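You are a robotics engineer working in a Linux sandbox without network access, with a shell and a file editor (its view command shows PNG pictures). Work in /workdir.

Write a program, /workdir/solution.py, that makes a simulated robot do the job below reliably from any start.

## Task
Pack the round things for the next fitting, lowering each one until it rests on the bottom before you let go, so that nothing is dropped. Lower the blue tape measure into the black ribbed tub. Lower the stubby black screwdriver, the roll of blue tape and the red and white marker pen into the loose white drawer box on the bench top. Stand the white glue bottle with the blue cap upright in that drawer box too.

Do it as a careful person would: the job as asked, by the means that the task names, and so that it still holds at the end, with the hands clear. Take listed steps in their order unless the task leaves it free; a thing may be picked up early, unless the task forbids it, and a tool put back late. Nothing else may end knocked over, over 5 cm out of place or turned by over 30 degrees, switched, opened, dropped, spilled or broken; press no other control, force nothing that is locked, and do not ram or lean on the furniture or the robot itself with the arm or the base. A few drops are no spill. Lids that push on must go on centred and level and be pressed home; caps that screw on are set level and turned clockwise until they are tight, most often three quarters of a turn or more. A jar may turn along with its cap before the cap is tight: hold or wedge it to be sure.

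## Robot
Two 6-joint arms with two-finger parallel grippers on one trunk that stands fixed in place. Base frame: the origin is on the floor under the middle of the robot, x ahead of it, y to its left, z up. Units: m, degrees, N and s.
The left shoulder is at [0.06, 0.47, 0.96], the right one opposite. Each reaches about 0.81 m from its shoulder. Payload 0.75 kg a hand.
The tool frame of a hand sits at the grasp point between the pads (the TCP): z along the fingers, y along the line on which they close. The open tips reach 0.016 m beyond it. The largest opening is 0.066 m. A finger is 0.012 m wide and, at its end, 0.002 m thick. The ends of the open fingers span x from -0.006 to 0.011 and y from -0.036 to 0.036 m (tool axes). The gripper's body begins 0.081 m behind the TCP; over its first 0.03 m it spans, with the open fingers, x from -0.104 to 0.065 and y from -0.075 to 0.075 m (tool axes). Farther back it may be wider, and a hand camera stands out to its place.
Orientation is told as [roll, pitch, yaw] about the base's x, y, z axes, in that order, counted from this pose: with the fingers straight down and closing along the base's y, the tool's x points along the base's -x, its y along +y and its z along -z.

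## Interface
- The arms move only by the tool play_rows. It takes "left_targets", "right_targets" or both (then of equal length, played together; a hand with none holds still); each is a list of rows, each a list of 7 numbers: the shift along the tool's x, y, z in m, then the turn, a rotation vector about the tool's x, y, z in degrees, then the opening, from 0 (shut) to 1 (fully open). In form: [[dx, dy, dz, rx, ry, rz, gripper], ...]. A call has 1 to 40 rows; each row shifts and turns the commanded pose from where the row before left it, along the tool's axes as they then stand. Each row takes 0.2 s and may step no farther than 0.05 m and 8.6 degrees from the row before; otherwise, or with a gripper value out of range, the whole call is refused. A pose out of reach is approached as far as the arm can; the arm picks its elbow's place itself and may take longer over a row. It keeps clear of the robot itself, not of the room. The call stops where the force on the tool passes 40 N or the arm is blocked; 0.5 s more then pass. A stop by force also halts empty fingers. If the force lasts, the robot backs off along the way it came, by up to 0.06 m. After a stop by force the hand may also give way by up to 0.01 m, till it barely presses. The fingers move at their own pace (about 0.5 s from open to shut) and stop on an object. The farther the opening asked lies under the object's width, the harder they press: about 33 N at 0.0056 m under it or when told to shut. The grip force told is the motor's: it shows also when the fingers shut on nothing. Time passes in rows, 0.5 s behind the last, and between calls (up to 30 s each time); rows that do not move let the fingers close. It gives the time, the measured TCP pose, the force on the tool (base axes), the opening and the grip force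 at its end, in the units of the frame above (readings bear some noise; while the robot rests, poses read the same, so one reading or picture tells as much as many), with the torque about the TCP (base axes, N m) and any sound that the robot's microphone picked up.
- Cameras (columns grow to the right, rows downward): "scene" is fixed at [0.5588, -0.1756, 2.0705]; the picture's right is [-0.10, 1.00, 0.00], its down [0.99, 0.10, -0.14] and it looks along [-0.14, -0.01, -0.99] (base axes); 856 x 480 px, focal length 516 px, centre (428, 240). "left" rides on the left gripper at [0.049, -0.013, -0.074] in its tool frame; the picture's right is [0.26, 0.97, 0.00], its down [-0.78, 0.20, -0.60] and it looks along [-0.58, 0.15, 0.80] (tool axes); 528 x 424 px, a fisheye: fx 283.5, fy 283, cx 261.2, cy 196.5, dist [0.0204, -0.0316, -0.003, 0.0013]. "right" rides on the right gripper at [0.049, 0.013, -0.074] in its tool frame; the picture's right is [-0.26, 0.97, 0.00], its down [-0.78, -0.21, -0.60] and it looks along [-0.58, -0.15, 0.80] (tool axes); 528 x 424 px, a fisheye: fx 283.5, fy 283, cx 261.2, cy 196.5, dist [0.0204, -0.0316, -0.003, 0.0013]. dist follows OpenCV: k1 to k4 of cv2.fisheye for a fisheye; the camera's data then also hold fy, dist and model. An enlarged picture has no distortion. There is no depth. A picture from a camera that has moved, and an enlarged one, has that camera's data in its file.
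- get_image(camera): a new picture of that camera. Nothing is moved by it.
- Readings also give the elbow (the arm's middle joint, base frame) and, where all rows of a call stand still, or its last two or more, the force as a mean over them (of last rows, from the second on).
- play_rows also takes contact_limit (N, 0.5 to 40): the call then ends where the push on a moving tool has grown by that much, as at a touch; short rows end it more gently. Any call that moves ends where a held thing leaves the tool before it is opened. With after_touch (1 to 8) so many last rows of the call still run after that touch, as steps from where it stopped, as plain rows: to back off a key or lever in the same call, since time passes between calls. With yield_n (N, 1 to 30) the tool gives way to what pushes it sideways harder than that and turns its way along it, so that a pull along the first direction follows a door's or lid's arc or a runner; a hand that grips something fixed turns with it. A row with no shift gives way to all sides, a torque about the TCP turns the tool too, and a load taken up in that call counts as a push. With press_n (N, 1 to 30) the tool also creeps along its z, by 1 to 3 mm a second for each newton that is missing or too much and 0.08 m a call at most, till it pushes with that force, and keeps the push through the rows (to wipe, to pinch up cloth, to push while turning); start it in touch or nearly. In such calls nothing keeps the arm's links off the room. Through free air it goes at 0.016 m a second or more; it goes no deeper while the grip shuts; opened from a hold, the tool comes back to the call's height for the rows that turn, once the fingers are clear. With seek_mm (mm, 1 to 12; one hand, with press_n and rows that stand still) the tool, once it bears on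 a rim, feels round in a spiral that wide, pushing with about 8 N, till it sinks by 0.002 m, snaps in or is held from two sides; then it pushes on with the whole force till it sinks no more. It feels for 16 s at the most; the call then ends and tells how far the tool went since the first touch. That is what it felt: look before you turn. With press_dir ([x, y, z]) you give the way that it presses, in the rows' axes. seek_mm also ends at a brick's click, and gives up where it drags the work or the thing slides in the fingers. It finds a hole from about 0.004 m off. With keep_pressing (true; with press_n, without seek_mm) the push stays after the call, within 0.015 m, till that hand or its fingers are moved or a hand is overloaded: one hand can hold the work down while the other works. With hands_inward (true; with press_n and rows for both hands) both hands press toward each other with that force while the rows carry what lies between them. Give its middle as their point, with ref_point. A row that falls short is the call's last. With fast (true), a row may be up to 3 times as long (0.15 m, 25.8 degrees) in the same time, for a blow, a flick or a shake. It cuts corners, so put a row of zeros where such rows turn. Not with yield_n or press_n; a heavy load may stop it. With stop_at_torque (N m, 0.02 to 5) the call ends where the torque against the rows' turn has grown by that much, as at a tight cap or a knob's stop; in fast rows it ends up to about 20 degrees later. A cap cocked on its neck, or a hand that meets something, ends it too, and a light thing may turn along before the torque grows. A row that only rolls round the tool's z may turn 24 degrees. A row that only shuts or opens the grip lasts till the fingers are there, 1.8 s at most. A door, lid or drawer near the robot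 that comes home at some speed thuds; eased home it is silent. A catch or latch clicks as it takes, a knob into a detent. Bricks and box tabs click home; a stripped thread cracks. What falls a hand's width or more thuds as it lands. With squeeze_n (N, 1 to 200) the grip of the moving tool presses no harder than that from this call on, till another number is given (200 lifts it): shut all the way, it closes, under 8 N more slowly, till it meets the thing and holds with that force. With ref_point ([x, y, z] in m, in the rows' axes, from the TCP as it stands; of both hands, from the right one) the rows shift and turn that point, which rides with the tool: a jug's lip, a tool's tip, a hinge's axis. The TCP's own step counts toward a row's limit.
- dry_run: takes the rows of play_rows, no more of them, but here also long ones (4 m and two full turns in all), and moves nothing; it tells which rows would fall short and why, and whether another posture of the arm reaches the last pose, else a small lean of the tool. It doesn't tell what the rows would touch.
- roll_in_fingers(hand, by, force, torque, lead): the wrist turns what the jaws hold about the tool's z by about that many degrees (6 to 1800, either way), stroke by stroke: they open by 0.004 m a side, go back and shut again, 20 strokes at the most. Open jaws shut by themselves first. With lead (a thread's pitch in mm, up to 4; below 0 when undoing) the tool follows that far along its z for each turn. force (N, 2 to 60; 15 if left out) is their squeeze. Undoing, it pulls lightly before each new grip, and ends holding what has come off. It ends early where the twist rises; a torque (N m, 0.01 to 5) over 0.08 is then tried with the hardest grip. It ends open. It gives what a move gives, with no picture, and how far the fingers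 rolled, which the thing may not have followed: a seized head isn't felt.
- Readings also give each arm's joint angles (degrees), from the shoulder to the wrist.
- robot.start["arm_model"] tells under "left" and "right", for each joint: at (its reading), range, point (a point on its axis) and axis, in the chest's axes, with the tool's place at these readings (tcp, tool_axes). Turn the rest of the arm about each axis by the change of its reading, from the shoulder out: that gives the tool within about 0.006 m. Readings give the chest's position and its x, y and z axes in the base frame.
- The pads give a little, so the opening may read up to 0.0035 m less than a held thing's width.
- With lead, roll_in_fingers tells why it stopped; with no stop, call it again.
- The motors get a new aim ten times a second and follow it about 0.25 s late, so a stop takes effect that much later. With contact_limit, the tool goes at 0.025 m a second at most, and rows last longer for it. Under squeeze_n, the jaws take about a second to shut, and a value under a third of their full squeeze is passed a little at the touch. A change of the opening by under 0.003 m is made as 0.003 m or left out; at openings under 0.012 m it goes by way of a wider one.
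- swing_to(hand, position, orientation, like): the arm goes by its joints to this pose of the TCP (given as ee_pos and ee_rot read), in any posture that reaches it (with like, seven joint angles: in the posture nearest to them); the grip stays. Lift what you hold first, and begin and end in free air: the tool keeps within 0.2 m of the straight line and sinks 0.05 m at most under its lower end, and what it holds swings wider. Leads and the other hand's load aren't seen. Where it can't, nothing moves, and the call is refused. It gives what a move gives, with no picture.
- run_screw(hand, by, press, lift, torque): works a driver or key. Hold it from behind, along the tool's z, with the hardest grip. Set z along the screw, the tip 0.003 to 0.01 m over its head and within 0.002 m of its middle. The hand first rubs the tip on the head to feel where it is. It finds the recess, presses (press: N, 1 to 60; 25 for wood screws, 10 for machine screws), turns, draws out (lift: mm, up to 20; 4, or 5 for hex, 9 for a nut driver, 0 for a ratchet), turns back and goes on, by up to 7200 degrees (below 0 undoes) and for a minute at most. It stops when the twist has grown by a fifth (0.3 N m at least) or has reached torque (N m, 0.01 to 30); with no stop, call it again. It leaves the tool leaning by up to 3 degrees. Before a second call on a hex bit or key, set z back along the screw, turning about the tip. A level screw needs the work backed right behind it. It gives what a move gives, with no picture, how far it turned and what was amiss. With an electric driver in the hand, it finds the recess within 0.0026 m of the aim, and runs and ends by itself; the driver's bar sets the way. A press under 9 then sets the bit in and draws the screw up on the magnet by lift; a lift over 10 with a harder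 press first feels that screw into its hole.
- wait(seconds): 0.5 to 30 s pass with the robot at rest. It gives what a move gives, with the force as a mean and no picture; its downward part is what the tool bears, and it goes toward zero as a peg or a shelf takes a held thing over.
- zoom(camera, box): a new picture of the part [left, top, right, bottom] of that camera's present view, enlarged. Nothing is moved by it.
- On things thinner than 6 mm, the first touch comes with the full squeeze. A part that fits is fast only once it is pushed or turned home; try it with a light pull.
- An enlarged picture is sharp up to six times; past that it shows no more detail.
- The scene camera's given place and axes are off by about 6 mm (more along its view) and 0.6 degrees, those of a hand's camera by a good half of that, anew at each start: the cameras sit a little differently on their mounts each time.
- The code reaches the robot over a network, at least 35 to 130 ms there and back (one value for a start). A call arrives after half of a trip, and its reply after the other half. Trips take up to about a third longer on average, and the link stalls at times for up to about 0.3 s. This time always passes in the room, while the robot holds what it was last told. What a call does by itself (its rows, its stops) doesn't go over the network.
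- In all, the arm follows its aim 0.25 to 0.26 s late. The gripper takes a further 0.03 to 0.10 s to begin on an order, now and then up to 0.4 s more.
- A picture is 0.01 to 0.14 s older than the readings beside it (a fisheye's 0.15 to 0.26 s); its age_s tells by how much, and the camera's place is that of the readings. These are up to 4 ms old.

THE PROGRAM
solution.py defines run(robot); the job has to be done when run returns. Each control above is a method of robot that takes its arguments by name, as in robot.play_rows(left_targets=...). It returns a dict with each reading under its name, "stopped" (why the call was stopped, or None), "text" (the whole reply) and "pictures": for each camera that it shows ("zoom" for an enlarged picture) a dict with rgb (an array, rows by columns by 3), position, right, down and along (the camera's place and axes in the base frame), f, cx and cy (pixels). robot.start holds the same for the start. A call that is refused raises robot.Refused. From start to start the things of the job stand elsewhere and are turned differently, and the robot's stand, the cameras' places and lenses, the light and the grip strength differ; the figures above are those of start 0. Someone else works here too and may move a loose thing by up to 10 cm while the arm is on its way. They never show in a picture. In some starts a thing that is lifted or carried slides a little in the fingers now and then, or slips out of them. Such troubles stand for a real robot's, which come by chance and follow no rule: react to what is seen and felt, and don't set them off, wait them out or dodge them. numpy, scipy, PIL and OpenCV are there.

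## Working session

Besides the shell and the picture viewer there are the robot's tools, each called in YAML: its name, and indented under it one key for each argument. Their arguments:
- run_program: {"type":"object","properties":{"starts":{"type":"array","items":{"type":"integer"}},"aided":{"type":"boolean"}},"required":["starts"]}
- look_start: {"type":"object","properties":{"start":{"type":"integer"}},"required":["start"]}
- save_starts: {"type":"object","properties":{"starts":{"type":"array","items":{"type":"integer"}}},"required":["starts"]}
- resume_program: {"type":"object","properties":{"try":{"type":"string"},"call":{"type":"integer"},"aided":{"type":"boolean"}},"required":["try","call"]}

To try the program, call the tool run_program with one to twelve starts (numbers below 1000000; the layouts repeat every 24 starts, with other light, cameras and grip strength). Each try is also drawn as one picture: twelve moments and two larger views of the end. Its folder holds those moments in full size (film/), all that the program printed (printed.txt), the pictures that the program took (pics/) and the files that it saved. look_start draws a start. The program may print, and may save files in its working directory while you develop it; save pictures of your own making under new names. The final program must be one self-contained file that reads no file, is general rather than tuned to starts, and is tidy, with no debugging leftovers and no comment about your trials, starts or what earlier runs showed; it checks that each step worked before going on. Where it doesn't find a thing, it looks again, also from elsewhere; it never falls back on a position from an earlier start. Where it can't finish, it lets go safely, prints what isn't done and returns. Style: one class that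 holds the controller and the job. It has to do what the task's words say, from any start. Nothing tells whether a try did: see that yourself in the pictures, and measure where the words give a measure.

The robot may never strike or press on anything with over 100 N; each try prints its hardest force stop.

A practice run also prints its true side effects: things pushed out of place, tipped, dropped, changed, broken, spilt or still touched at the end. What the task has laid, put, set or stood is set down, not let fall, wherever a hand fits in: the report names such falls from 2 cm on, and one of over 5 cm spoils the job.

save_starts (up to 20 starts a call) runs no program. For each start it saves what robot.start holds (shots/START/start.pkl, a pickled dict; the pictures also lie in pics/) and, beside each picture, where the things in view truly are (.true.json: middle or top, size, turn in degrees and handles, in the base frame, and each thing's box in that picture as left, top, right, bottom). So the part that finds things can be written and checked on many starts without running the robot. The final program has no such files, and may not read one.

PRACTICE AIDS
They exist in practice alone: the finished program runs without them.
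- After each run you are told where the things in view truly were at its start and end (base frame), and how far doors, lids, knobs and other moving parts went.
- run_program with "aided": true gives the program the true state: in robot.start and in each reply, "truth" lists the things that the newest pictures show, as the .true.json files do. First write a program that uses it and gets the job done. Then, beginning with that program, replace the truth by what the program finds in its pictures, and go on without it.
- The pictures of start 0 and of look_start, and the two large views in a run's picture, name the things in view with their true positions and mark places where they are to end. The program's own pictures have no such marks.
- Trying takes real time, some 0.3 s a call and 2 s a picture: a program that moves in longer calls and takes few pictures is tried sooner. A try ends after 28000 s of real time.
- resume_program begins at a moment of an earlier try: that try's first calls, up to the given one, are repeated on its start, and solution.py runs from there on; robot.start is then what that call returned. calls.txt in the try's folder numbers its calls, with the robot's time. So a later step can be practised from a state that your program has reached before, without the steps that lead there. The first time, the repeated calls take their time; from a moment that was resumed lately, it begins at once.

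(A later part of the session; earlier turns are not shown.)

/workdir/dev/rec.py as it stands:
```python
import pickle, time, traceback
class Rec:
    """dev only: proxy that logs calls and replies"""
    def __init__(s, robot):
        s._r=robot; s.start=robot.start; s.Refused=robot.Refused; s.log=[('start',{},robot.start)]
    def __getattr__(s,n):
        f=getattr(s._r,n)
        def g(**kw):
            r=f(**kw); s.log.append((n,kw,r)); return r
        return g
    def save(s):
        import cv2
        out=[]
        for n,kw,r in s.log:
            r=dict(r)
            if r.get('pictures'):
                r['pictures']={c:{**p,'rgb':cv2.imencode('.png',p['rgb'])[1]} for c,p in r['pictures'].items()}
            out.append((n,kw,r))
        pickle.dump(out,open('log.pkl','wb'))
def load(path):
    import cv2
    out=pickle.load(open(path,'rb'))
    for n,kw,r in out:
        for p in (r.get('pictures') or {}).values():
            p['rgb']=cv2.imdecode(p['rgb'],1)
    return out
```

```bash
cd /workdir; sed -n 900,1324p solution.py
```

```text
        self.check_hold(arm)

    def anchor(self, arm):
        """Rows count from the commanded pose, which is unknown at first and after a stop. This sets it, in free air."""
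        hand, now = arm.hand, self.reading
        arm.command = self.read_tool(hand)
        self.reading = self.robot.swing_to(hand=hand, position=now[f"{hand}_ee_pos"], orientation=now[f"{hand}_ee_rot"],
                                           like=now[f"{hand}_joint angles"])
        arm.adrift = False

    def move(self, arm, goal, pace, extra_lead=0):
        """Goes the direct way to a true tool pose by at most pace a row, leading each joint by as much as it trails.

        Gives the angles by which the joints have missed.
        """
        path = inverse(arm.true, sweep(arm.true, self.tool(arm), goal)) - arm.offsets
        commands = [inverse(arm.read, arm.command)]
        lead = commands[0] - self.joints(arm)
        for joints, step in zip(path[1:], np.diff(path, axis=0)):
            lead = lead + np.clip(trailing(joints, step) + extra_lead - lead, -10 * np.abs(step), 10 * np.abs(step))
            commands.append(joints + lead)
        poses = forward(arm.read, commands)
        turns = Rotation.from_matrix((np.linalg.inv(poses[:-1]) @ poses[1:])[:, :3, :3]).magnitude()
        rows = np.maximum(np.linalg.norm(np.diff(poses[:, :3, 3], axis=0), axis=1) / pace, turns / (7 * DEG))
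        progress = np.concatenate([[0], np.cumsum(rows + 1e-6)])
        ticks = np.linspace(0, progress[-1], int(progress[-1]) + 2)[1:].tolist() + [progress[-1]]
        rows = np.stack([np.interp(ticks, progress, angles) for angles in np.transpose(commands)], 1)
        self.play(arm, forward(arm.read, rows), arm.opening)
        return path[-1] - self.joints(arm)

    def descend(self, arm, goal, heights, watched=None):
        """Comes straight down to these heights over the goal, making up at each for the miss at the one before.

        At each, the hand camera must still show the watched thing in its place.
        """
        extra_lead = np.zeros(6)
        for height in heights:
            extra_lead += 0.7 * self.move(arm, shift(z=height) @ goal, SLOW if height > 0.02 else CREEP, extra_lead)
            miss = (self.tool(arm) - shift(z=height) @ goal)[:3, 3]
            if miss[2] > 0.009 or np.linalg.norm(miss[:2]) > 0.006 + 0.1 * height:
                raise RuntimeError(f"something is in the way of the {arm.hand} hand")
            if watched:
                self.confirm(watched, self.bareness(self.things[watched], self.photograph_from(arm)), 0.15)

    def travel(self, arm, goal, opening=None):
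        """Goes up, across and down to a pose, at the lowest height that clears everything."""
        start, terrain, options = self.tool(arm), self.terrain(), []
        body = self.body_points(arm.held, max(opening or 0, self.reading[f"{arm.hand}_width"]))
        for height in np.arange(0.88, 1.19, 0.015):
            up, over = (shift(z=max(height - pose[2, 3], 0)) @ pose for pose in (start, goal))
            across = sweep(arm.true, up, over)
            joints = inverse(arm.true, across)
            overreach = np.maximum(JOINT_LOW - joints, joints - JOINT_HIGH).max()
            gap = clearance(terrain, self.swept_points(arm, across, body) - [0, 0, SLIDE if arm.held else 0]).min()
            options.append((max(0.03 - gap, 0) + max(overreach - 4 * DEG, 0) * 0.1, gap, up, over))
            if options[-1][0] == 0:
                break
        _, gap, up, over = min(options, key=lambda option: option[0])
        if gap < 0.008:
            raise RuntimeError(f"there is no clear way for the {arm.hand} hand")
        if up[2, 3] > start[2, 3] + 0.003:
            self.move(arm, up, MODERATE)
        if arm.adrift:
            self.anchor(arm)
        arm.opening = opening or arm.opening
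        self.move(arm, over, FAST)
        if over[2, 3] > goal[2, 3] + 0.003:
            self.move(arm, goal, MODERATE)

    def park(self, arm):
        """Withdraws the hand from the bench, out of the overhead camera's way; a held thing stays upright."""
        azimuth = -SIDE[arm.hand] * 90 * DEG
        attitude = pointing_down()
        if arm.held:
            attitude = SHAPES[arm.held.name].rests[0] @ np.linalg.inv(arm.held.pose)
            attitude = turn(2, np.pi - heading(attitude)) @ pose_from([0, 0, 0], attitude[:3, :3])
        wrist = shift(*arm.true.shoulder) @ turn(2, azimuth) @ shift(0.245, 0, 0.38)
        goal = wrist @ attitude @ shift(z=arm.true.links[2])
        if np.linalg.norm((goal - self.tool(arm))[:3, 3]) > 0.05:
            self.travel(arm, goal)

    def set_opening(self, arm, opening, rows=3, **options):
        openings = np.linspace(self.reading[f"{arm.hand}_width"], opening, rows + 1)[1:].clip(0, FULL_OPENING)
        arm.opening = opening
        self.play(arm, np.array([arm.command] * (rows + 2)), np.append(openings, [opening] * 2), **options)

    def holder_of(self, name):
        return next((arm for arm in self.arms.values() if arm.held and arm.held.name == name), None)

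    def check_hold(self, arm):
        if arm.held and self.reading[f"{arm.hand}_width"] < 0.5 * arm.held.width:
            name, arm.held = arm.held.name, None
            raise RuntimeError(f"the {name} has slipped out of the fingers")

    # ---- planning

    def terrain(self, without=None):
        """Map of the heights of all that is in the way, and of how high a point must be to keep each of the GAPS."""
        points = map_points()
        x, y = points[..., 0], points[..., 1]
        layers = [(x < PLATFORM_FRONT) * PLATFORM_TOP, self.clutter * (BENCH + CLUTTER_HEIGHT),
                  (carry(np.linalg.inv(self.bench_corner), points)[..., 1] > WALL_GAP) * 3.0]
        for arm in self.arms.values():
            layers.append((np.hypot(x - arm.true.shoulder[0], y - arm.true.shoulder[1]) < 0.085) * SHOULDER_TOP)
        for name, thing in self.things.items():
            local = carry(np.linalg.inv(thing.pose), points)[..., :2]
            if name == "box":
                outside = self.depth_in_box(points) < 0
                for half, height in ((BOX_HALF, BOX_HEIGHT), (BOX_HALF + [BOX_RUNNER, 0], BOX_HEIGHT / 2)):
                    layers.append((np.abs(local) < half).all(-1) * outside * (BENCH + height))
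            elif name == "tub":
                radius = np.linalg.norm(local, axis=-1)
                wall = BENCH + np.interp(radius, [TUB_INNER, TUB_RIM], [TUB_FLOOR, TUB_HEIGHT])
                layers.append((radius > TUB_INNER) * (radius < TUB_RADIUS) * wall)
            elif name != without:
                for *_, part in SHAPES[name].parts:
                    part = carry(thing.pose, part)
                    layers.append(np.zeros(x.shape))
                    fill(layers[-1], (part[:, 1::-1] - MAP_CORNER[::-1]) / CELL, part[:, 2].max())
        heights = np.max(layers, 0).astype(np.float32)
        return Record(heights=heights, ceilings=np.dstack([cv2.dilate(heights, disc(gap)) + gap for gap in GAPS]))

    @staticmethod
    def body_points(held, opening):
        """Points on the hand and on its load, in the tool frame."""
        load = [carry(held.pose, outline_points(held.name))] if held else []
        return np.vstack([HAND_POINTS, *finger_points(opening), *load])

    @staticmethod
    def swept_points(arm, tools, body):
        """For each tool pose, the points of the body and of the forearm."""
        joints = inverse(arm.true, tools)
        elbow = (shift(*arm.true.shoulder) @ turn(2, joints[..., 0]) @ turn(1, joints[..., 1])
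                 @ shift(z=arm.true.links[0]) @ turn(1, joints[..., 2]))
        forearm = lattice([-0.035, 0.035], [-0.035, 0.035], np.linspace(-0.03, 0.26, 8))
        return np.concatenate([carry(tools, body), carry(elbow, forearm)], -2)

    def reach_costs(self, arm, tools, body, hover, terrain, least_gap=0.006):
        """What it costs to come straight down to each tool pose, in comfort of the joints and in room for the body."""
        joints = inverse(arm.true, tools)
        costs = crowding(np.minimum(joints - JOINT_LOW, JOINT_HIGH - joints), 0, JOINT_COMFORT).sum(1)
        gaps = np.full(len(tools), GAPS[-1])
        for height in (0, hover / 2, hover):
            alive = np.flatnonzero(np.isfinite(costs) & (gaps >= least_gap))
            for batch in np.array_split(alive, len(alive) // 500 + 1):
                poses = lean_into_reach(arm.true, shift(z=height) @ tools[batch])
                joints = inverse(arm.true, poses)
                possible = ((joints >= JOINT_LOW) & (joints <= JOINT_HIGH)).all(1)
                room = clearance(terrain, self.swept_points(arm, poses, body))
                gaps[batch] = np.minimum(gaps[batch], possible * room)
        return costs + 2 * crowding(gaps, least_gap, 0.022) + 1000 * np.maximum(0.006 - gaps, 0)

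    def best_pick(self, arm, grip, terrain):
        """The best tool pose and opening for taking a thing with that grip, using the thing's symmetry.

        For a thing that has had to wait, the fingers may pass closer to it and to its neighbours.
        """
        if self.holder_of(grip.name):
            in_hand = arm.held and np.allclose(arm.held.pose, grip.pose)
            return Record(cost=0 if in_hand else np.inf, opening=self.let_go_opening(grip), grip=grip)
        if self.things[grip.name].support == FLOOR["tub"]:                  # how it lies in there can't be seen
            return Record(cost=np.inf, opening=FULL_OPENING, grip=grip)
        thing, spins = self.things[grip.name], np.array([0] if grip.name == "tape measure" else [0, -10, 10, -20, 20])
        poses, costs = thing.pose @ turn(0, spins * DEG), (spins / 14) ** 2
        if SHAPES[grip.name].round:
            poses, costs = thing.pose @ turn(2, np.arange(36) * 10 * DEG), np.zeros(36)
        options, snug = [], self.delays[grip.name] > 2
        for play, extra in [(0.022, 0), (0.014, 0.6)] + [(0.008, 3)] * snug:
            opening = min(grip.width + play, FULL_OPENING)
            tools = poses @ np.linalg.inv(grip.pose)
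            tips = carry(tools, np.vstack(finger_points(opening)))[..., 2].min(1)
            too_low = np.maximum(thing.support + 0.002 - tips, 0)
            tools = shift(z=too_low) @ tools
            body = self.body_points(None, opening)
            total = costs + extra + self.reach_costs(arm, tools, body, HOVER["pick"], terrain, 0.002 if snug else 0.006)
            total += crowding(carry(tools, HAND_POINTS)[..., 2].min(1) - thing.support, 0.008, 0.015) + too_low / 0.005
            total[(too_low > 0.008) | (np.abs(tools[:, 2, 1]) > 0.4) | (thing.way > 0 and grip.width < 0.04)] = np.inf
            index = total.argmin()
            options.append(Record(cost=total[index], tool=tools[index], opening=opening, grip=grip))
        return min(options, key=lambda option: option.cost)

    def resting_places(self, name, destination, terrain):
        """Poses in which the thing could be left in the tub, in the box or on the bench, and their costs."""
        free = terrain.heights == 0
        if destination == "tub":
            places = carry(self.things["tub"].pose, lattice([0], [0], [TUB_FLOOR]))
        elif destination == "box":
            floor = lattice(np.arange(-18, 19) * 0.012, np.arange(-11, 12) * 0.012, [BOX_FLOOR])
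            places = carry(self.things["box"].pose, floor)
        else:
            places = lattice(np.arange(0.22, 0.56, 0.012), np.arange(-0.45, 0.5, 0.012), [BENCH])
            places = places[self.depth_in_box(places) < 0]
            free &= self.bench_margin(map_points()) > 0
            if "tub" in self.things:
                places = places[np.linalg.norm((places - self.things["tub"].pose[:3, 3])[:, :2], axis=1) > TUB_RADIUS]
        attitudes = turn(2, np.arange(24) * 15 * DEG) @ SHAPES[name].rests[0]
        poses = (shift(*places.T)[:, None] @ attitudes).reshape(-1, 4, 4)
        room = cv2.distanceTransform(free.astype(np.uint8), cv2.DIST_L2, 5) * CELL
        gaps = room[cells_of(carry(poses, outline_points(name)))].min(1)
        least, ample = {"tub": (0.002, 0.004), "box": (0.01, 0.03), "bench": (0.012, 0.05)}[destination]
        costs = 2 * crowding(gaps, least, ample)
        return poses[np.isfinite(costs)], costs[np.isfinite(costs)]

    def place_costs(self, arm, grip, poses, destination, terrain):
        """What it costs to set a thing that is held with that grip down at each of the poses."""
        body = self.body_points(grip, self.let_go_opening(grip))
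        return self.reach_costs(arm, poses @ np.linalg.inv(grip.pose), body, HOVER[destination], terrain)

    @staticmethod
    def let_go_opening(grip):
        return min(grip.width + 0.014, FULL_OPENING)

    def ways_to_pack(self, name):
        """The thing's resting poses in its container, and for each arm and grip the pick and the cost of each pose."""
        terrain = self.terrain(without=name)
        poses, room = self.resting_places(name, JOB[name], terrain)
        ways = []
        for arm in self.arms.values():
            for grip in grips_on(name, spare=self.delays[name] > 0):
                pick = self.best_pick(arm, grip, terrain)
                costs = grip.cost + room + self.place_costs(arm, grip, poses, JOB[name], terrain)
                ways.append(Record(arm=arm, grip=grip, pick=pick, costs=costs))
        return poses, ways

    def spread_of_ways(self, name):
        """The cheapest ways to pack a thing, well spread over its container: costs, poses and lowest points of each."""
        poses, ways = self.ways_to_pack(name)
        costs = np.array([way.costs + min(way.pick.cost, 2 * RELAY_COST) for way in ways])
        order = np.argsort(costs.min(0))[:np.isfinite(costs.min(0)).sum()]
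        bins = np.column_stack([poses[order, :2, 3] // 0.024, heading(poses[order]) // (60 * DEG)])
        chosen = order[np.sort(np.unique(bins, axis=0, return_index=True)[1])][:120]
        points = np.zeros((len(chosen), 90, 3))
        for row, index in enumerate(chosen):
            grip = ways[costs[:, index].argmin()].grip
            body = carry(poses[index] @ np.linalg.inv(grip.pose), self.body_points(grip, self.let_go_opening(grip)))
            points[row] = body[np.argsort(body[:, 2])[:180:2]]
        return Record(name=name, costs=costs.min(0)[chosen], poses=poses[chosen], points=points)

    def hindrance(self, name, poses):
        """For each resting pose of a thing, the least that the next two things for the same container will cost."""
        later = [other for other in self.waiting()
                 if other != name and JOB[other] == JOB[name] and other in self.things]
        later = [spread for spread in map(self.spread_of_ways, later[:2]) if len(spread.costs)]
        if not later or not len(poses):
            return np.zeros(len(poses))
        costs = [spread.costs + 2 * crowding(gaps_to(name, poses, spread.points), 0.012, 0.028) for spread in later]
        if len(later) == 2:
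            clashes = 2 * crowding(gaps_to(later[0].name, later[0].poses, later[1].points), 0.012, 0.028)
            costs[0] += np.transpose([np.minimum((costs[1] + clash).min(1), 15) for clash in clashes])
        return np.minimum(costs[0].min(1), 30)

    def plan(self, name):
        """A move that packs the thing, or else one that lays it where it can be taken anew and packed."""
        for needed in self.missing():
            if needed in ("box", JOB[name], name):
                raise RuntimeError(f"the {needed} can't be found")
        poses, ways = self.ways_to_pack(name)
        useful = np.isfinite([way.costs for way in ways]).any(0)
        if not useful.any():
            raise RuntimeError(f"there is no room within reach for the {name}")
        hindrance = np.zeros(len(poses))
        hindrance[useful] = self.hindrance(name, poses[useful])
        for way in ways:
            index = np.argmin(way.costs + hindrance)
            way.pose, way.destination, way.onward = poses[index], JOB[name], way.costs[index] + hindrance[index]
            way.cost = way.pick.cost + way.onward
        best = min(ways, key=lambda way: way.cost)
        penalty = RELAY_COST * (1 + self.relays[name])
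        promising = [way for way in ways if way.onward + penalty < best.cost]
        if promising:
            relay = self.plan_relay(name, [way for way in ways if np.isfinite(way.pick.cost)], promising)
            best = relay if relay and relay.cost + penalty < best.cost else best
        if np.isinf(best.cost):
            raise RuntimeError(f"the {name} can't be reached")
        return best

    def plan_relay(self, name, first_ways, second_ways):
        """The best move, by one of the first ways, to a spot on the bench from which one of the second ways goes on.

        The second pick must have room to spare, as the thing won't come to lie exactly as planned. The longer the
        thing has had to wait, the less is asked.
        """
        terrain = self.terrain(without=name)
        poses, room = self.resting_places(name, "bench", terrain)
        onward = np.full(len(poses), np.inf)
        for way in sorted(second_ways, key=lambda way: way.onward)[:12]:
            body = self.body_points(None, way.pick.opening)
            costs = self.reach_costs(way.arm, poses @ np.linalg.inv(way.grip.pose), body, HOVER["pick"], terrain)
            costs[costs > 1 + 0.7 * self.delays[name]] = np.inf
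            onward = np.minimum(onward, room + costs + way.onward)
        order = np.argsort(onward)[:min(np.isfinite(onward).sum(), 3000)]
        moves = []
        for way in first_ways if len(order) else []:
            costs = onward[order] + self.place_costs(way.arm, way.grip, poses[order], "bench", terrain)
            moves.append(Record(arm=way.arm, pick=way.pick, pose=poses[order[costs.argmin()]], destination="bench",
                                cost=way.pick.cost + way.grip.cost + costs.min()))
        return min(moves, key=lambda move: move.cost, default=None)

    def plan_retreat(self, arm):
        """A move that leaves the held thing on a free spot of the bench."""
        terrain = self.terrain()
        poses, costs = self.resting_places(arm.held.name, "bench", terrain)
        costs += self.place_costs(arm, arm.held, poses, "bench", terrain)
        pose = poses[costs.argmin()] if np.isfinite(costs).any() else arm.held.origin
        return Record(arm=arm, pose=pose, destination="bench")

    # ---- handling

    def pick_up(self, arm, pick):
        """Comes down over a thing, makes sure that it is between the fingers, grips it and lifts it."""
        name = pick.grip.name
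        self.travel(arm, shift(z=HOVER["pick"]) @ pick.tool, pick.opening)
        self.check_scene(arm, name)
        self.descend(arm, pick.tool, (0.048, 0.025, 0.01, 0), watched=name)
        squeeze, width = SHAPES[name].squeeze, pick.grip.width
        self.set_opening(arm, 0, rows=5, squeeze_n=squeeze)
        for _ in range(8):
            if self.reading[f"{arm.hand}_grip_force"] < 0.6 * squeeze:
                self.play(arm, np.array([arm.command] * 3), 0)
        if abs(self.reading[f"{arm.hand}_width"] - width) > min(0.007, 0.6 * width):
            self.set_opening(arm, pick.opening)
            raise RuntimeError(f"the fingers haven't closed on the {name} as they should")
        arm.held = Record(**vars(pick.grip), origin=self.things.pop(name).pose)
        self.lowered.discard(name)
        self.move(arm, shift(z=0.03) @ pick.tool, SLOW)

    def put_down(self, arm, pose, destination):
        """Takes the held thing over its resting place, lowers it until it rests, lets go and draws back."""
        held, above = arm.held, HOVER[destination]
        goal = pose @ np.linalg.inv(held.pose)
        self.travel(arm, shift(z=above) @ goal)
        if self.tries[held.name] <= MOST_TRIES:                     # a thing that is given up goes by feel alone
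            self.check_scene(arm, destination)
            self.descend(arm, goal, np.linspace(above, 0.03, 4)[1:])
        self.lower_until_resting(arm, goal)
        arm.held = None
        self.set_opening(arm, self.let_go_opening(held), rows=4)
        self.things[held.name] = Record(name=held.name, pose=pose, way=0, support=FLOOR[destination])
        if destination == "bench":
            self.relays[held.name] += 1
        else:
            self.lowered.add(held.name)
        self.move(arm, shift(z=0.04) @ goal, CREEP)
        self.move(arm, shift(z=above) @ goal, MODERATE)

    def lower_until_resting(self, arm, goal):
        """Steps down until the hand no longer follows, then takes the pressure off."""
        heights = [self.tool(arm)[2, 3] - goal[2, 3]] * 2
        aim = heights[-1]
        while True:
            aim -= 0.005 if aim > 0.01 else 0.003
            self.move(arm, shift(z=aim) @ goal, CREEP)
            heights.append(self.tool(arm)[2, 3] - goal[2, 3])
            if heights[-3] - heights[-1] < 0.002 and heights[-1] - aim > (0.008 if heights[-1] > 0.004 else 0.003):
                break
            if heights[-1] < -0.012:
                raise RuntimeError(f"the {arm.held.name} doesn't come to rest")
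        joints = self.joints(arm)
        slack = forward(arm.read, joints + (trailing(joints, 1) + trailing(joints, -1)) / 2)
        self.play(arm, np.array([slack] * 2), arm.opening)

    # ---- the job

    def is_packed(self, name):
        """Whether the thing has been set down in its container and is seen there, the bottle upright."""
        thing = self.things.get(name)
        return name in self.lowered and thing is not None and thing.support == FLOOR[JOB[name]] and thing.way == 0

    def waiting(self):
        """The things that are still to be tried, in the order of the steps.

        One for which there is no way yet falls back: first behind the others of its step, which may be in its way.
        """
        names = [name for name in JOB
                 if self.holder_of(name) or (not self.is_packed(name) and self.tries[name] < MOST_TRIES)]
        return sorted(names, key=lambda name: (not self.holder_of(name), STEP[name] + self.delays[name] // 2 / 2))

    def take_stock(self):
        """Withdraws the hands and surveys the bench. The first time, the arms are then calibrated.

        Whatever the overhead camera doesn't show is looked for with the hand cameras.
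        """
        for arm in self.arms.values():
            self.park(arm)
        self.survey()
        for arm in self.arms.values():
            if arm.gain is None:
                self.calibrate(arm)
                self.park(arm)
        if self.missing():
            self.search()

    def advance(self, name):
        """Makes the next move for one thing: into its container, or to a spot from which it can get there."""
        self.tries[name] += 1
        holder = self.holder_of(name)
        if self.tries[name] > MOST_TRIES:
            move = self.plan_retreat(holder)
        else:
            try:
                move = self.plan(name)
            except RuntimeError:
                self.delays[name] += 1
                raise
        if not holder:
            self.pick_up(move.arm, move.pick)
        self.put_down(move.arm, move.pose, move.destination)

    def run(self):
        """Packs the things in their order; after every move, and after every trouble, all is surveyed anew."""
        for _ in range(len(JOB) * (MOST_TRIES + 3)):
            try:
                self.take_stock()
                if not self.waiting():
                    break
                self.advance(self.waiting()[0])
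            except (RuntimeError, self.robot.Refused) as trouble:
                print(f"Trouble: {trouble}")
        for name, container in JOB.items():
            if not self.is_packed(name):
                print(f"Not done: the {name} is not seen to rest properly in the {container}.")


def run(robot):
    Packer(robot).run()
```

```bash
cd /workdir; ls runs/044_start60006 runs/044_start60006/pics | head -150 | tr '\n' ' '; cat dev/tail_dev.py; cat dev/build.sh
```

```text
runs/044_start60006: calls.txt film film.png pics printed.txt solution.py  runs/044_start60006/pics: 000_left.json 000_left.png 000_right.json 000_right.png 000_scene.json 000_scene.png 006_zoom.json 006_zoom.png 007_zoom.json 007_zoom.png 008_zoom.json 008_zoom.png 009_zoom.json 009_zoom.png 012_left.json 012_left.png 014_left.json 014_left.png 017_left.json 017_left.png 019_left.json 019_left.png 022_left.json 022_left.png 026_right.json 026_right.png 029_right.json 029_right.png 031_right.json 031_right.png 034_right.json 034_right.png 037_right.json 037_right.png 041_scene.json 041_scene.png 042_right.json 042_right.png 044_right.json 044_right.png 046_right.json 046_right.png 049_right.json 049_right.png 051_right.json 051_right.png 059_scene.json 059_scene.png 060_right.json 060_right.png 082_zoom.json 082_zoom.png 083_zoom.json 083_zoom.png 084_zoom.json 084_zoom.png 085_zoom.json 085_zoom.png 086_zoom.json 086_zoom.png 088_zoom.json 088_zoom.png 089_zoom.json 089_zoom.png 090_zoom.json 090_zoom.png 093_scene.json 093_scene.png 094_right.json 094_right.png 096_right.json 096_right.png 098_right.json 098_right.png 100_right.json 100_right.png 102_right.json 102_right.png 119_zoom.json 119_zoom.png 120_zoom.json 120_zoom.png 121_zoom.json 121_zoom.png 122_zoom.json 122_zoom.png 125_scene.json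 125_scene.png 126_right.json 126_right.png 128_right.json 128_right.png 130_right.json 130_right.png 132_right.json 132_right.png 134_right.json 134_right.png 150_scene.json 150_scene.png 151_right.json 151_right.png 155_zoom.json 155_zoom.png 156_zoom.json 156_zoom.png 157_zoom.json 157_zoom.png 158_zoom.json 158_zoom.png 162_scene.json 162_scene.png 163_right.json 163_right.png 167_zoom.json 167_zoom.png 168_zoom.json 168_zoom.png 169_zoom.json 169_zoom.png 170_zoom.json 170_zoom.png 174_scene.json 174_scene.png 175_right.json 175_right.png 179_zoom.json 179_zoom.png 180_zoom.json 180_zoom.png 181_zoom.json 181_zoom.png 182_zoom.json 182_zoom.png 186_scene.json 186_scene.png 187_right.json 187_right.png 207_zoom.json 207_zoom.png 208_zoom.json 

def run(robot):
    import sys, traceback, time, copy, pickle
    sys.path.insert(0,'/workdir/dev')
    from rec import Rec
    R=Rec(robot); P=Packer(R); marks=[]; lines=[]
    def note(*a): lines.append(f"[{len(R.log)} {P.reading.get('clock',0):.0f}s] "+' '.join(map(str,a)))
    def mark(kind,*extra):
        marks.append((len(R.log),kind,copy.deepcopy((P.arms,P.things)),np.packbits(P.clutter),P.bench_corner,dict((k,v) for k,v in P.reading.items() if k!='pictures'),extra))
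    def wrap_(name,before=None,after=None):
        f=getattr(P,name)
        def g(*a,**k):
            if before: before(*a,**k)
            try: r=f(*a,**k)
            except RuntimeError as e:
                note('!!',name,e); raise
            if after: after(r,*a,**k)
            return r
        setattr(P,name,g)
    wrap_('survey',lambda *a:mark('survey'),lambda r,*a:note('survey',{n[:6]:round(float(getattr(t,'quality',0)),2) for n,t in P.things.items()}))
    wrap_('check_scene',lambda arm,name:mark('check',arm.hand,name))
    wrap_('plan',None,lambda r,name:note('plan',name,r.arm.hand,r.destination,'cost %.1f'%r.cost,'lean %.0f'%(np.arccos(-r.pick.tool[2,2])/DEG),np.round(r.pick.tool[:3,3],3),np.round(r.pose[:3,3],3)) if hasattr(r.pick,'tool') else note('plan held',name,r.destination))
    wrap_('pick_up',None,lambda r,arm,*a:note('picked',P.reading[arm.hand+'_width'],P.reading[arm.hand+'_grip_force']))
    wrap_('put_down'); wrap_('search',lambda:note('!! search',P.missing()),lambda r:note('!! still missing',P.missing())); wrap_('park'); wrap_('calibrate')
    wrap_('descend',None,lambda r,arm,goal,hs,**k:note('descended',np.round((P.tool(arm)-shift(z=hs[-1])@goal)[:3,3]*1e3,1),P.reading[arm.hand+'_wrist_force']))
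    wrap_('set_opening',lambda arm,*a,**k:mark('grip',arm.hand,a))
    wrap_('lower_until_resting',None,lambda r,arm,goal:note('rests',np.round((P.tool(arm)-goal)[:3,3]*1e3,1),P.reading[arm.hand+'_wrist_force']))
    import os
    if os.path.exists('/workdir/dev/inject.py'): exec(open('/workdir/dev/inject.py').read(),{**globals(),**locals()})
    try: P.run()
    except Exception: traceback.print_exc(file=sys.stdout)
    for i,(n,k,r) in enumerate(R.log):
        if r.get('stopped'): lines.append(f'[{i}] !! STOP '+r['stopped'][:200])
    R.save(); pickle.dump(marks,open('marks.pkl','wb')); open('notes.txt','w').write('\n'.join(lines)+'\n')
#!/bin/bash
cd /workdir/dev; cat p1_head.py p2_vision.py p3_rest.py $1 > ../solution.py; python -m py_compile ../solution.py
```

```bash
cd /workdir; python - <<'E'
from PIL import Image
d='runs/044_start60006/pics/'
names=['094_right','102_right','126_right','134_right','151_right','187_right']
W,H=528,424
im=Image.new('RGB',(W*3,H*2))
for i,n in enumerate(names):
    im.paste(Image.open(d+n+'.png'),((i%3)*W,(i//3)*H))
im.save('viz/s60006_a.png')
E
```

```text
(no output)
```

View /workdir/viz/s60006_a.png

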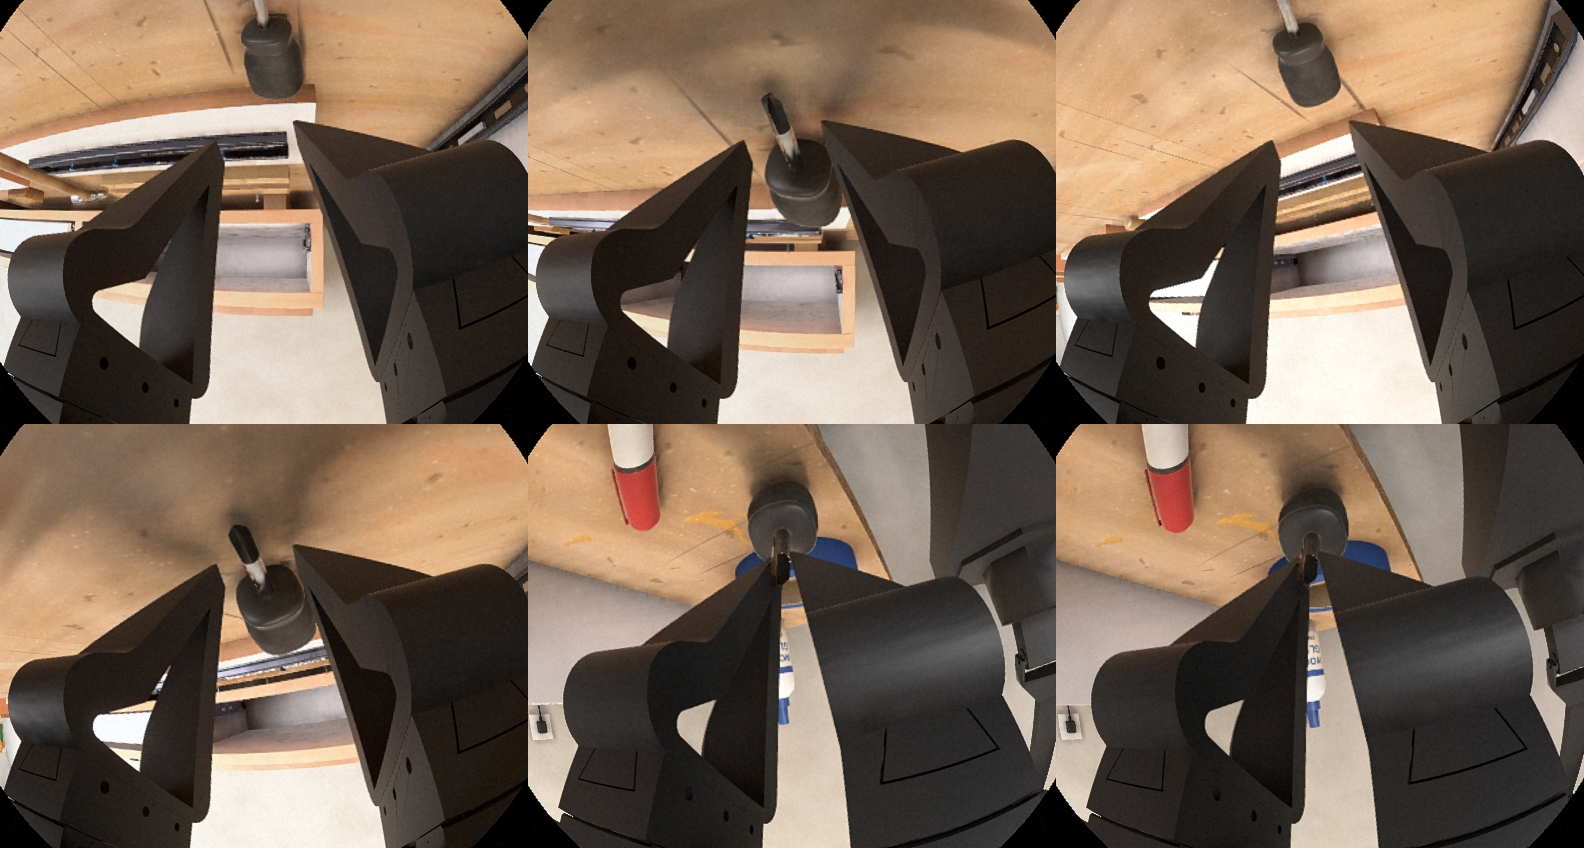

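```bash
cd /workdir; ls dev | tr '\n' ' '; echo; grep -l "can't be reached" runs/0{3,4}*/printed.txt; echo; grep -h "Trouble" runs/03[4-9]*/printed.txt runs/044*/printed.txt | sort | uniq -c | sort -rn
```

```text
__pycache__ _all.py b179.py bb.py build.sh c179.py cache cl.py col.py colours.pkl common.py cp.py cs.py dp.py dp2.py dp3.py dp4.py ds.py e1.py e10.py e11.py e12.py e13.py e14.py e15.py e2.py e3.py e4.py e5.py e6.py e7.py e8.py e9.py ed.py ex.py fo.py fr.py fr2.py fr3.py fr4.py fr5.py fr6.py gf.py grip.py inject.blind.off inject.off kin.py lg.py mc.py mc2.py mc3.py mc4.py mk.py mkset.py mv.py off.py ov.py ov2.py p1.bak3 p1.bak4 p1.bak5 p1.bak6 p1.bak7 p1.bak8 p1.e10 p1_head.py p2.bak3 p2.bak4 p2.bak5 p2.bak6 p2.bak7 p2.bak8 p2_vision.py p3.bak3 p3.bak4 p3.bak5 p3.bak6 p3.bak7 p3.bak8 p3_rest.py ph.py plat.py q1.py q10.py q11.py q12.py q13.py q14.py q15.py q16.py q17.py q18.py q19.py q2.py q216.py q3.py q4.py q5.py q6.py q7.py q8.py q9.py rec.py reg.py rf.py rim.npy rim.py s6.py sl.py sm.sh st1.py st2.py st3.py t5.py t6.py tail_collect.py tail_dev.py tail_fr.py tb.py tips.py tm.py tp.py tp2.py ts.py tv.py tv2.py tv3.py tv4.py v2.py v3.py 
runs/034_start3006/printed.txt
runs/034_start3010/printed.txt
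runs/036_start41002/printed.txt
runs/037_start154/printed.txt
runs/037_start318/printed.txt
runs/039_start50022/printed.txt
runs/044_start60006/printed.txt
runs/044_start60010/printed.txt

     15 Trouble: the marker is no longer where it was
     13 Trouble: the screwdriver can't be reached
      8 Trouble: the screwdriver is no longer where it was
      8 Trouble: the glue bottle is no longer where it was
      6 Trouble: the tape roll is no longer where it was
      6 Trouble: the box is no longer where it was
      3 Trouble: something is in the way of the right hand
      1 Trouble: the screwdriver has slipped out of the fingers
      1 Trouble: stopped in row 4 (left hand): the force on the tool passed its limit at 40 N (the readings are from after the stop); the commanded pose is now the measured one
```

```bash
cd /workdir; for f in $(grep -l "can't be reached" runs/03[4-9]*/printed.txt); do d=$(dirname $f); s=${d##*start}; echo "== $d layout $((s%24))"; grep -E "plan|picked|!!" $d/notes.txt | cut -c1-170; done 2>&1 | head -120
```

```text
== runs/034_start3006 layout 6
[31 63s] plan tape measure right tub cost 1.2 lean 0 [ 0.356 -0.177  0.867] [ 0.328 -0.02   0.824]
[41 77s] picked 0.0316 32.0
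[67 113s] !! plan the screwdriver can't be reached
[71 113s] plan screwdriver right bench cost 14.0 lean 41 [ 0.432 -0.28   0.842] [0.292 0.21  0.836]
[81 182s] picked 0.0051 33.3
[110 218s] plan screwdriver left box cost 1.7 lean 14 [0.299 0.235 0.843] [0.642 0.233 0.844]
[120 261s] picked 0.0338 31.9
[146 295s] plan tape roll left box cost 0.9 lean 12 [0.297 0.364 0.843] [0.549 0.132 0.828]
[156 328s] picked 0.0162 23.0
[182 363s] plan marker left box cost 0.4 lean 0 [0.308 0.141 0.838] [0.563 0.3   0.837]
[192 391s] picked 0.0154 33.1
[218 424s] plan glue bottle left box cost 0.1 lean 42 [0.465 0.503 0.965] [0.685 0.326 0.828]
[228 448s] picked 0.0275 19.0
== runs/034_start3010 layout 10
[31 64s] plan tape measure right tub cost 1.7 lean 14 [ 0.423 -0.22   0.869] [ 0.265 -0.055  0.824]
[41 78s] picked 0.0316 28.3
[67 113s] !! search screwdriver
[89 164s] !! plan the screwdriver can't be reached
[93 164s] !! search screwdriver
[115 247s] !! plan the screwdriver can't be reached
[119 247s] plan tape roll left box cost 0.1 lean 0 [0.281 0.208 0.842] [0.49  0.132 0.828]
[129 318s] picked 0.0173 22.8
[155 354s] plan marker left box cost 0.1 lean 0 [0.252 0.1   0.838] [0.538 0.24  0.837]
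[165 383s] picked 0.0156 28.7
[191 417s] !! search screwdriver
[213 467s] !! plan the screwdriver can't be reached
[217 467s] !! search screwdriver
[239 537s] !! plan the screwdriver can't be reached
[243 537s] !! search screwdriver
[265 606s] !! plan the screwdriver can't be reached
[269 606s] !! search screwdriver
[291 676s] plan screwdriver right box cost 14.6 lean 17 [ 0.226 -0.218  0.841] [ 0.502 -0.06   0.844]
[301 710s] picked 0.0052 27.8
[327 752s] plan glue bottle left box cost 0.0 lean 30 [0.286 0.438 0.966] [0.61  0.264 0.828]
[337 775s] picked 0.0277 16.5
== runs/036_start41002 layout 10
[31 67s] plan tape measure right tub cost 2.3 lean 14 [ 0.415 -0.199  0.869] [ 0.257 -0.038  0.824]
[42 83s] picked 0.0316 32.4
[68 117s] !! plan the screwdriver can't be reached
[72 117s] plan screwdriver right box cost 8.4 lean 30 [ 0.221 -0.23   0.845] [ 0.516 -0.008  0.844]
[82 194s] picked 0.0306 32.6
[108 231s] plan tape roll left box cost 0.1 lean 0 [0.249 0.313 0.842] [0.481 0.148 0.828]
[118 271s] picked 0.0173 22.1
[144 304s] plan marker left box cost 0.1 lean 0 [0.248 0.118 0.838] [0.518 0.256 0.837]
[154 331s] picked 0.0156 32.6
[181 364s] plan glue bottle left box cost 0.0 lean 30 [0.278 0.453 0.966] [0.602 0.267 0.828]
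[191 389s] picked 0.0275 19.8
== runs/037_start154 layout 10
[31 68s] plan tape measure right tub cost 1.9 lean 14 [ 0.412 -0.218  0.869] [ 0.254 -0.054  0.824]
[42 85s] picked 0.0315 32.2
[68 120s] !! plan the screwdriver can't be reached
[72 120s] plan screwdriver right box cost 9.3 lean 14 [ 0.216 -0.216  0.841] [ 0.49  -0.06   0.844]
[82 193s] picked 0.0053 22.2
[109 236s] plan tape roll left box cost 0.1 lean 0 [0.246 0.297 0.842] [0.479 0.12  0.828]
[119 276s] picked 0.0168 22.2
[145 311s] plan marker left box cost 0.0 lean 0 [0.244 0.102 0.838] [0.505 0.24  0.837]
[155 339s] picked 0.0154 32.8
[181 373s] plan glue bottle left box cost 0.0 lean 30 [0.277 0.437 0.966] [0.601 0.251 0.828]
[191 398s] picked 0.0276 19.0
== runs/037_start318 layout 6
[31 65s] plan tape measure right tub cost 1.2 lean 0 [ 0.35  -0.179  0.867] [ 0.323 -0.02   0.824]
[41 80s] picked 0.0317 32.4
[67 114s] !! plan the screwdriver can't be reached
[71 114s] !! plan the screwdriver can't be reached
[75 114s] plan tape roll left box cost 4.9 lean 12 [0.293 0.368 0.843] [0.548 0.135 0.828]
[85 203s] picked 0.016 22.6
[111 236s] plan marker left box cost 4.5 lean 14 [0.299 0.14  0.84 ] [0.582 0.24  0.837]
[121 270s] picked 0.0154 32.4
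[146 303s] plan screwdriver right bench cost 5.8 lean 41 [ 0.482 -0.282  0.845] [0.304 0.138 0.836]
[156 334s] picked 0.0355 32.2
[182 366s] plan screwdriver left box cost 0.2 lean 14 [0.31  0.161 0.843] [0.625 0.321 0.844]
[192 390s] picked 0.0339 32.3
[218 426s] plan glue bottle left box cost 0.1 lean 30 [0.465 0.51  0.966] [0.531 0.341 0.828]
[228 448s] picked 0.0278 17.9
== runs/039_start50022 layout 6
[31 67s] plan tape measure right tub cost 1.2 lean 0 [ 0.347 -0.168  0.867] [ 0.317 -0.012  0.824]
[44 82s] picked 0.0315 32.6
[70 118s] !! plan the screwdriver can't be reached
[74 118s] plan screwdriver right bench cost 14.2 lean 41 [ 0.424 -0.272  0.842] [0.28  0.222 0.836]
[87 187s] picked 0.0049 33.6
[115 223s] plan screwdriver left box cost 1.6 lean 14 [0.285 0.248 0.843] [0.621 0.234 0.844]
[128 266s] picked 0.0338 32.2
[154 300s] plan tape roll left box cost 1.1 lean 24 [0.368 0.363 0.844] [0.563 0.118 0.828]
[159 323s] !! descend the tape roll is no longer where it was
[159 323s] !! pick_up the tape roll is no longer where it was
[165 328s] plan tape roll left box cost 1.1 lean 12 [0.351 0.309 0.843] [0.541 0.132 0.828]
[178 359s] picked 0.0175 22.5
[203 394s] plan marker left box cost 0.4 lean 0 [0.295 0.151 0.838] [0.555 0.311 0.837]
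[216 422s] picked 0.0156 33.3
[242 456s] plan glue bottle left box cost 0.1 lean 42 [0.456 0.516 0.965] [0.662 0.291 0.828]
[255 481s] picked 0.0277 19.7
```

```bash
cd /workdir; cat dev/mc4.py | head -120; echo ----; cat dev/off.py | head -60; ls shots | wc -l; ls shots | awk '$1%24==10' | tr '\n' ' '; echo; ls shots | awk '$1%24==6' | tr '\n' ' '
```

```text
from mc2 import *
res=pickle.load(open('cache/mc2.pkl','rb'))
def f(r):
    P,gap=shoved(*r[0]); name=r[0][1]; out=''
    for d in (1,2):
        P.delays[name]=d
        try: p=P.plan(name)
        except RuntimeError as e: out+=' x'; continue
        g=p.pick.grip; out+=f" d{d} {p.arm.hand[0]} {p.destination} {p.cost:.0f} w{g.width*1e3:.0f} play{(p.pick.opening-g.width)*1e3:.0f} gap{clearance(P.terrain(without=name),P.swept_points(p.arm,p.pick.tool,P.body_points(None,p.pick.opening)))*1e3:.0f}"; break
    return f'{r[0][0]} {name[:6]} {r[2]} {gap*1e3:.0f}:'+out
print(' | '.join(Pool(2).map(f,[r for r in res if r[2]!='ok'])))
----
"""offline helpers"""
import sys,pickle,json,time,glob,os
sys.path.insert(0,'/workdir/dev')
from rec import load
SRC=''.join(open('/workdir/dev/'+f).read() for f in ('p1_head.py','p2_vision.py','p3_rest.py'))
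SRC=SRC.replace("        for thing in sorted(found,","        self.candidates = found\n        for thing in sorted(found,").replace('max(0.6 - seen, 0)}','max(0.6 - seen, 0), "seen": seen}').replace("@ turn(2, yaw)) if quality","@ turn(2, yaw), quality=quality) if quality")
exec(compile(SRC,'/workdir/dev/_all.py','exec')); open('/workdir/dev/_all.py','w').write(SRC)
NM={'box':'drawer box','tub':'ribbed tub','tape measure':'tape measure','screwdriver':'stubby screwdriver','tape roll':'masking tape','marker':'marker pen','glue bottle':'glue bottle'}
PAL=np.array([[255,0,255],[200,150,90],[255,255,255],[0,0,0],[0,0,255],[255,0,0]],np.uint8)
class Fake:
    def __init__(s,log):
        s.start=log[0][2]; s.z=[r for n,k,r in log if n=='zoom']; s.i=0
    def zoom(s,**k):
        s.i+=1; return s.z[(s.i-1)%len(s.z)]
def truth(i):
    return {t['name']:t for c in('left','right','scene') for t in json.load(open(f'/workdir/shots/{i}/pics/000_{c}.true.json'))['things']}
def packer(i):
    log=load(sorted(glob.glob(f'/workdir/runs/00[678]_start{i}/log.pkl'))[-1])
    return Packer(Fake(log)),log
def overlay(P,name,view=None,rad=0.1,zoom=2):
    view=view or P.scene; th=P.things[name]
    c=carry(th.pose,outline_points(name)).mean(0)
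    return over_at(P,view,c,rad,zoom,name,th.pose)
def over_at(P,view,c,rad,zoom,name=None,pose=None):
    near=P.close_up(view,c,rad,name and DARK in SHAPES[name].key[0]); size=int(rad*1000); eye=view.pose[:3,3]
    down,right=(np.mgrid[:2*size,:2*size]-size)/near.focal
    rays=np.stack([right,down,np.ones_like(down)],-1)@near.pose[:3,:3].T
    rgb=np.clip(sample(view,eye+rays),0,255).astype(np.uint8); L=PAL[near.labels]
    out=[]
    for im in (rgb,L):
        im=cv2.resize(im,None,fx=zoom,fy=zoom,interpolation=cv2.INTER_NEAREST)
        if name:
            for *_,pts in SHAPES[name].parts:
                h=cv2.convexHull(np.round((project(near,carry(pose,pts))+.5)*zoom-.5).astype(np.int32)); cv2.polylines(im,[h],True,(0,255,0),1)
        out.append(im)
    return out
def grid(ims,n):
    ims=ims+[ims[0]*0]*(-len(ims)%n)
    return np.vstack([np.hstack(ims[k:k+n]) for k in range(0,len(ims),n)])
def show(im,name='l'): cv2.imwrite(f'/workdir/viz/{name}.png',im[...,::-1])
def calibrated(i):
    """Packer with survey and calibration from the log; cached. Returns P, views by hand"""
    P,log=packer(i); P.survey(); views={}
    f=f'/workdir/dev/cache/cal{i}.pkl'
    imgs={h:[r for n,k,r in log if n=='get_image' and k['camera']==h] for h in SIDE}
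    for h,arm in P.arms.items():
        it=iter(imgs[h]); P.robot.get_image=lambda camera: next(it)
    if os.path.exists(f): P.arms=pickle.load(open(f,'rb'))
    else:
        tr=P.travel; P.travel=lambda *a,**k:None
        for h,arm in P.arms.items():
            it=iter(imgs[h]); P.robot.get_image=lambda camera: next(it); P.calibrate(arm)
        del P.travel; os.makedirs('/workdir/dev/cache',exist_ok=True); pickle.dump(P.arms,open(f,'wb'))
    for h,arm in P.arms.items():
        it=iter(imgs[h]); P.robot.get_image=lambda camera: next(it)
        views[h]=[P.photograph_from(arm) for _ in imgs[h]]
    return P,views
def to_scene(P,T):
    ns=[n for n in ('box','tape roll','marker','glue bottle','screwdriver') if n in P.things and np.linalg.norm(P.things[n].pose[:2,3]-T[NM[n]]['centre'][:2])<0.04]
    A=np.array([P.things[n].pose[:2,3] for n in ns]); B=np.array([T[NM[n]]['centre'][:2] for n in ns])
300
10 106 130 154 178 202 226 250 274 298 322 34 346 
102 126 150 174 198 222 246 270 294 30 318 342 6 
```

```bash
cd /workdir; python - <<'E'
from PIL import Image
im=Image.new('RGB',(856*2,480*2))
for i,d in enumerate(['runs/044_start60006/pics/','runs/044_start60010/pics/']):
    import glob
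    z=sorted(glob.glob(d+'*_zoom.png'))[:4]
    q=Image.new('RGB',(856*2,480*2))
    for k,f in enumerate(z): q.paste(Image.open(f),((k%2)*856,(k//2)*480))
    im.paste(q.crop((500,0,1500,860)).resize((856,736)),(i*856,0))
im.crop((0,0,1712,736)).save('viz/l6_l10.png')
E
cat runs/044_start60010/printed.txt
```

```text
Trouble: the screwdriver can't be reached
Trouble: the tape roll is no longer where it was
```

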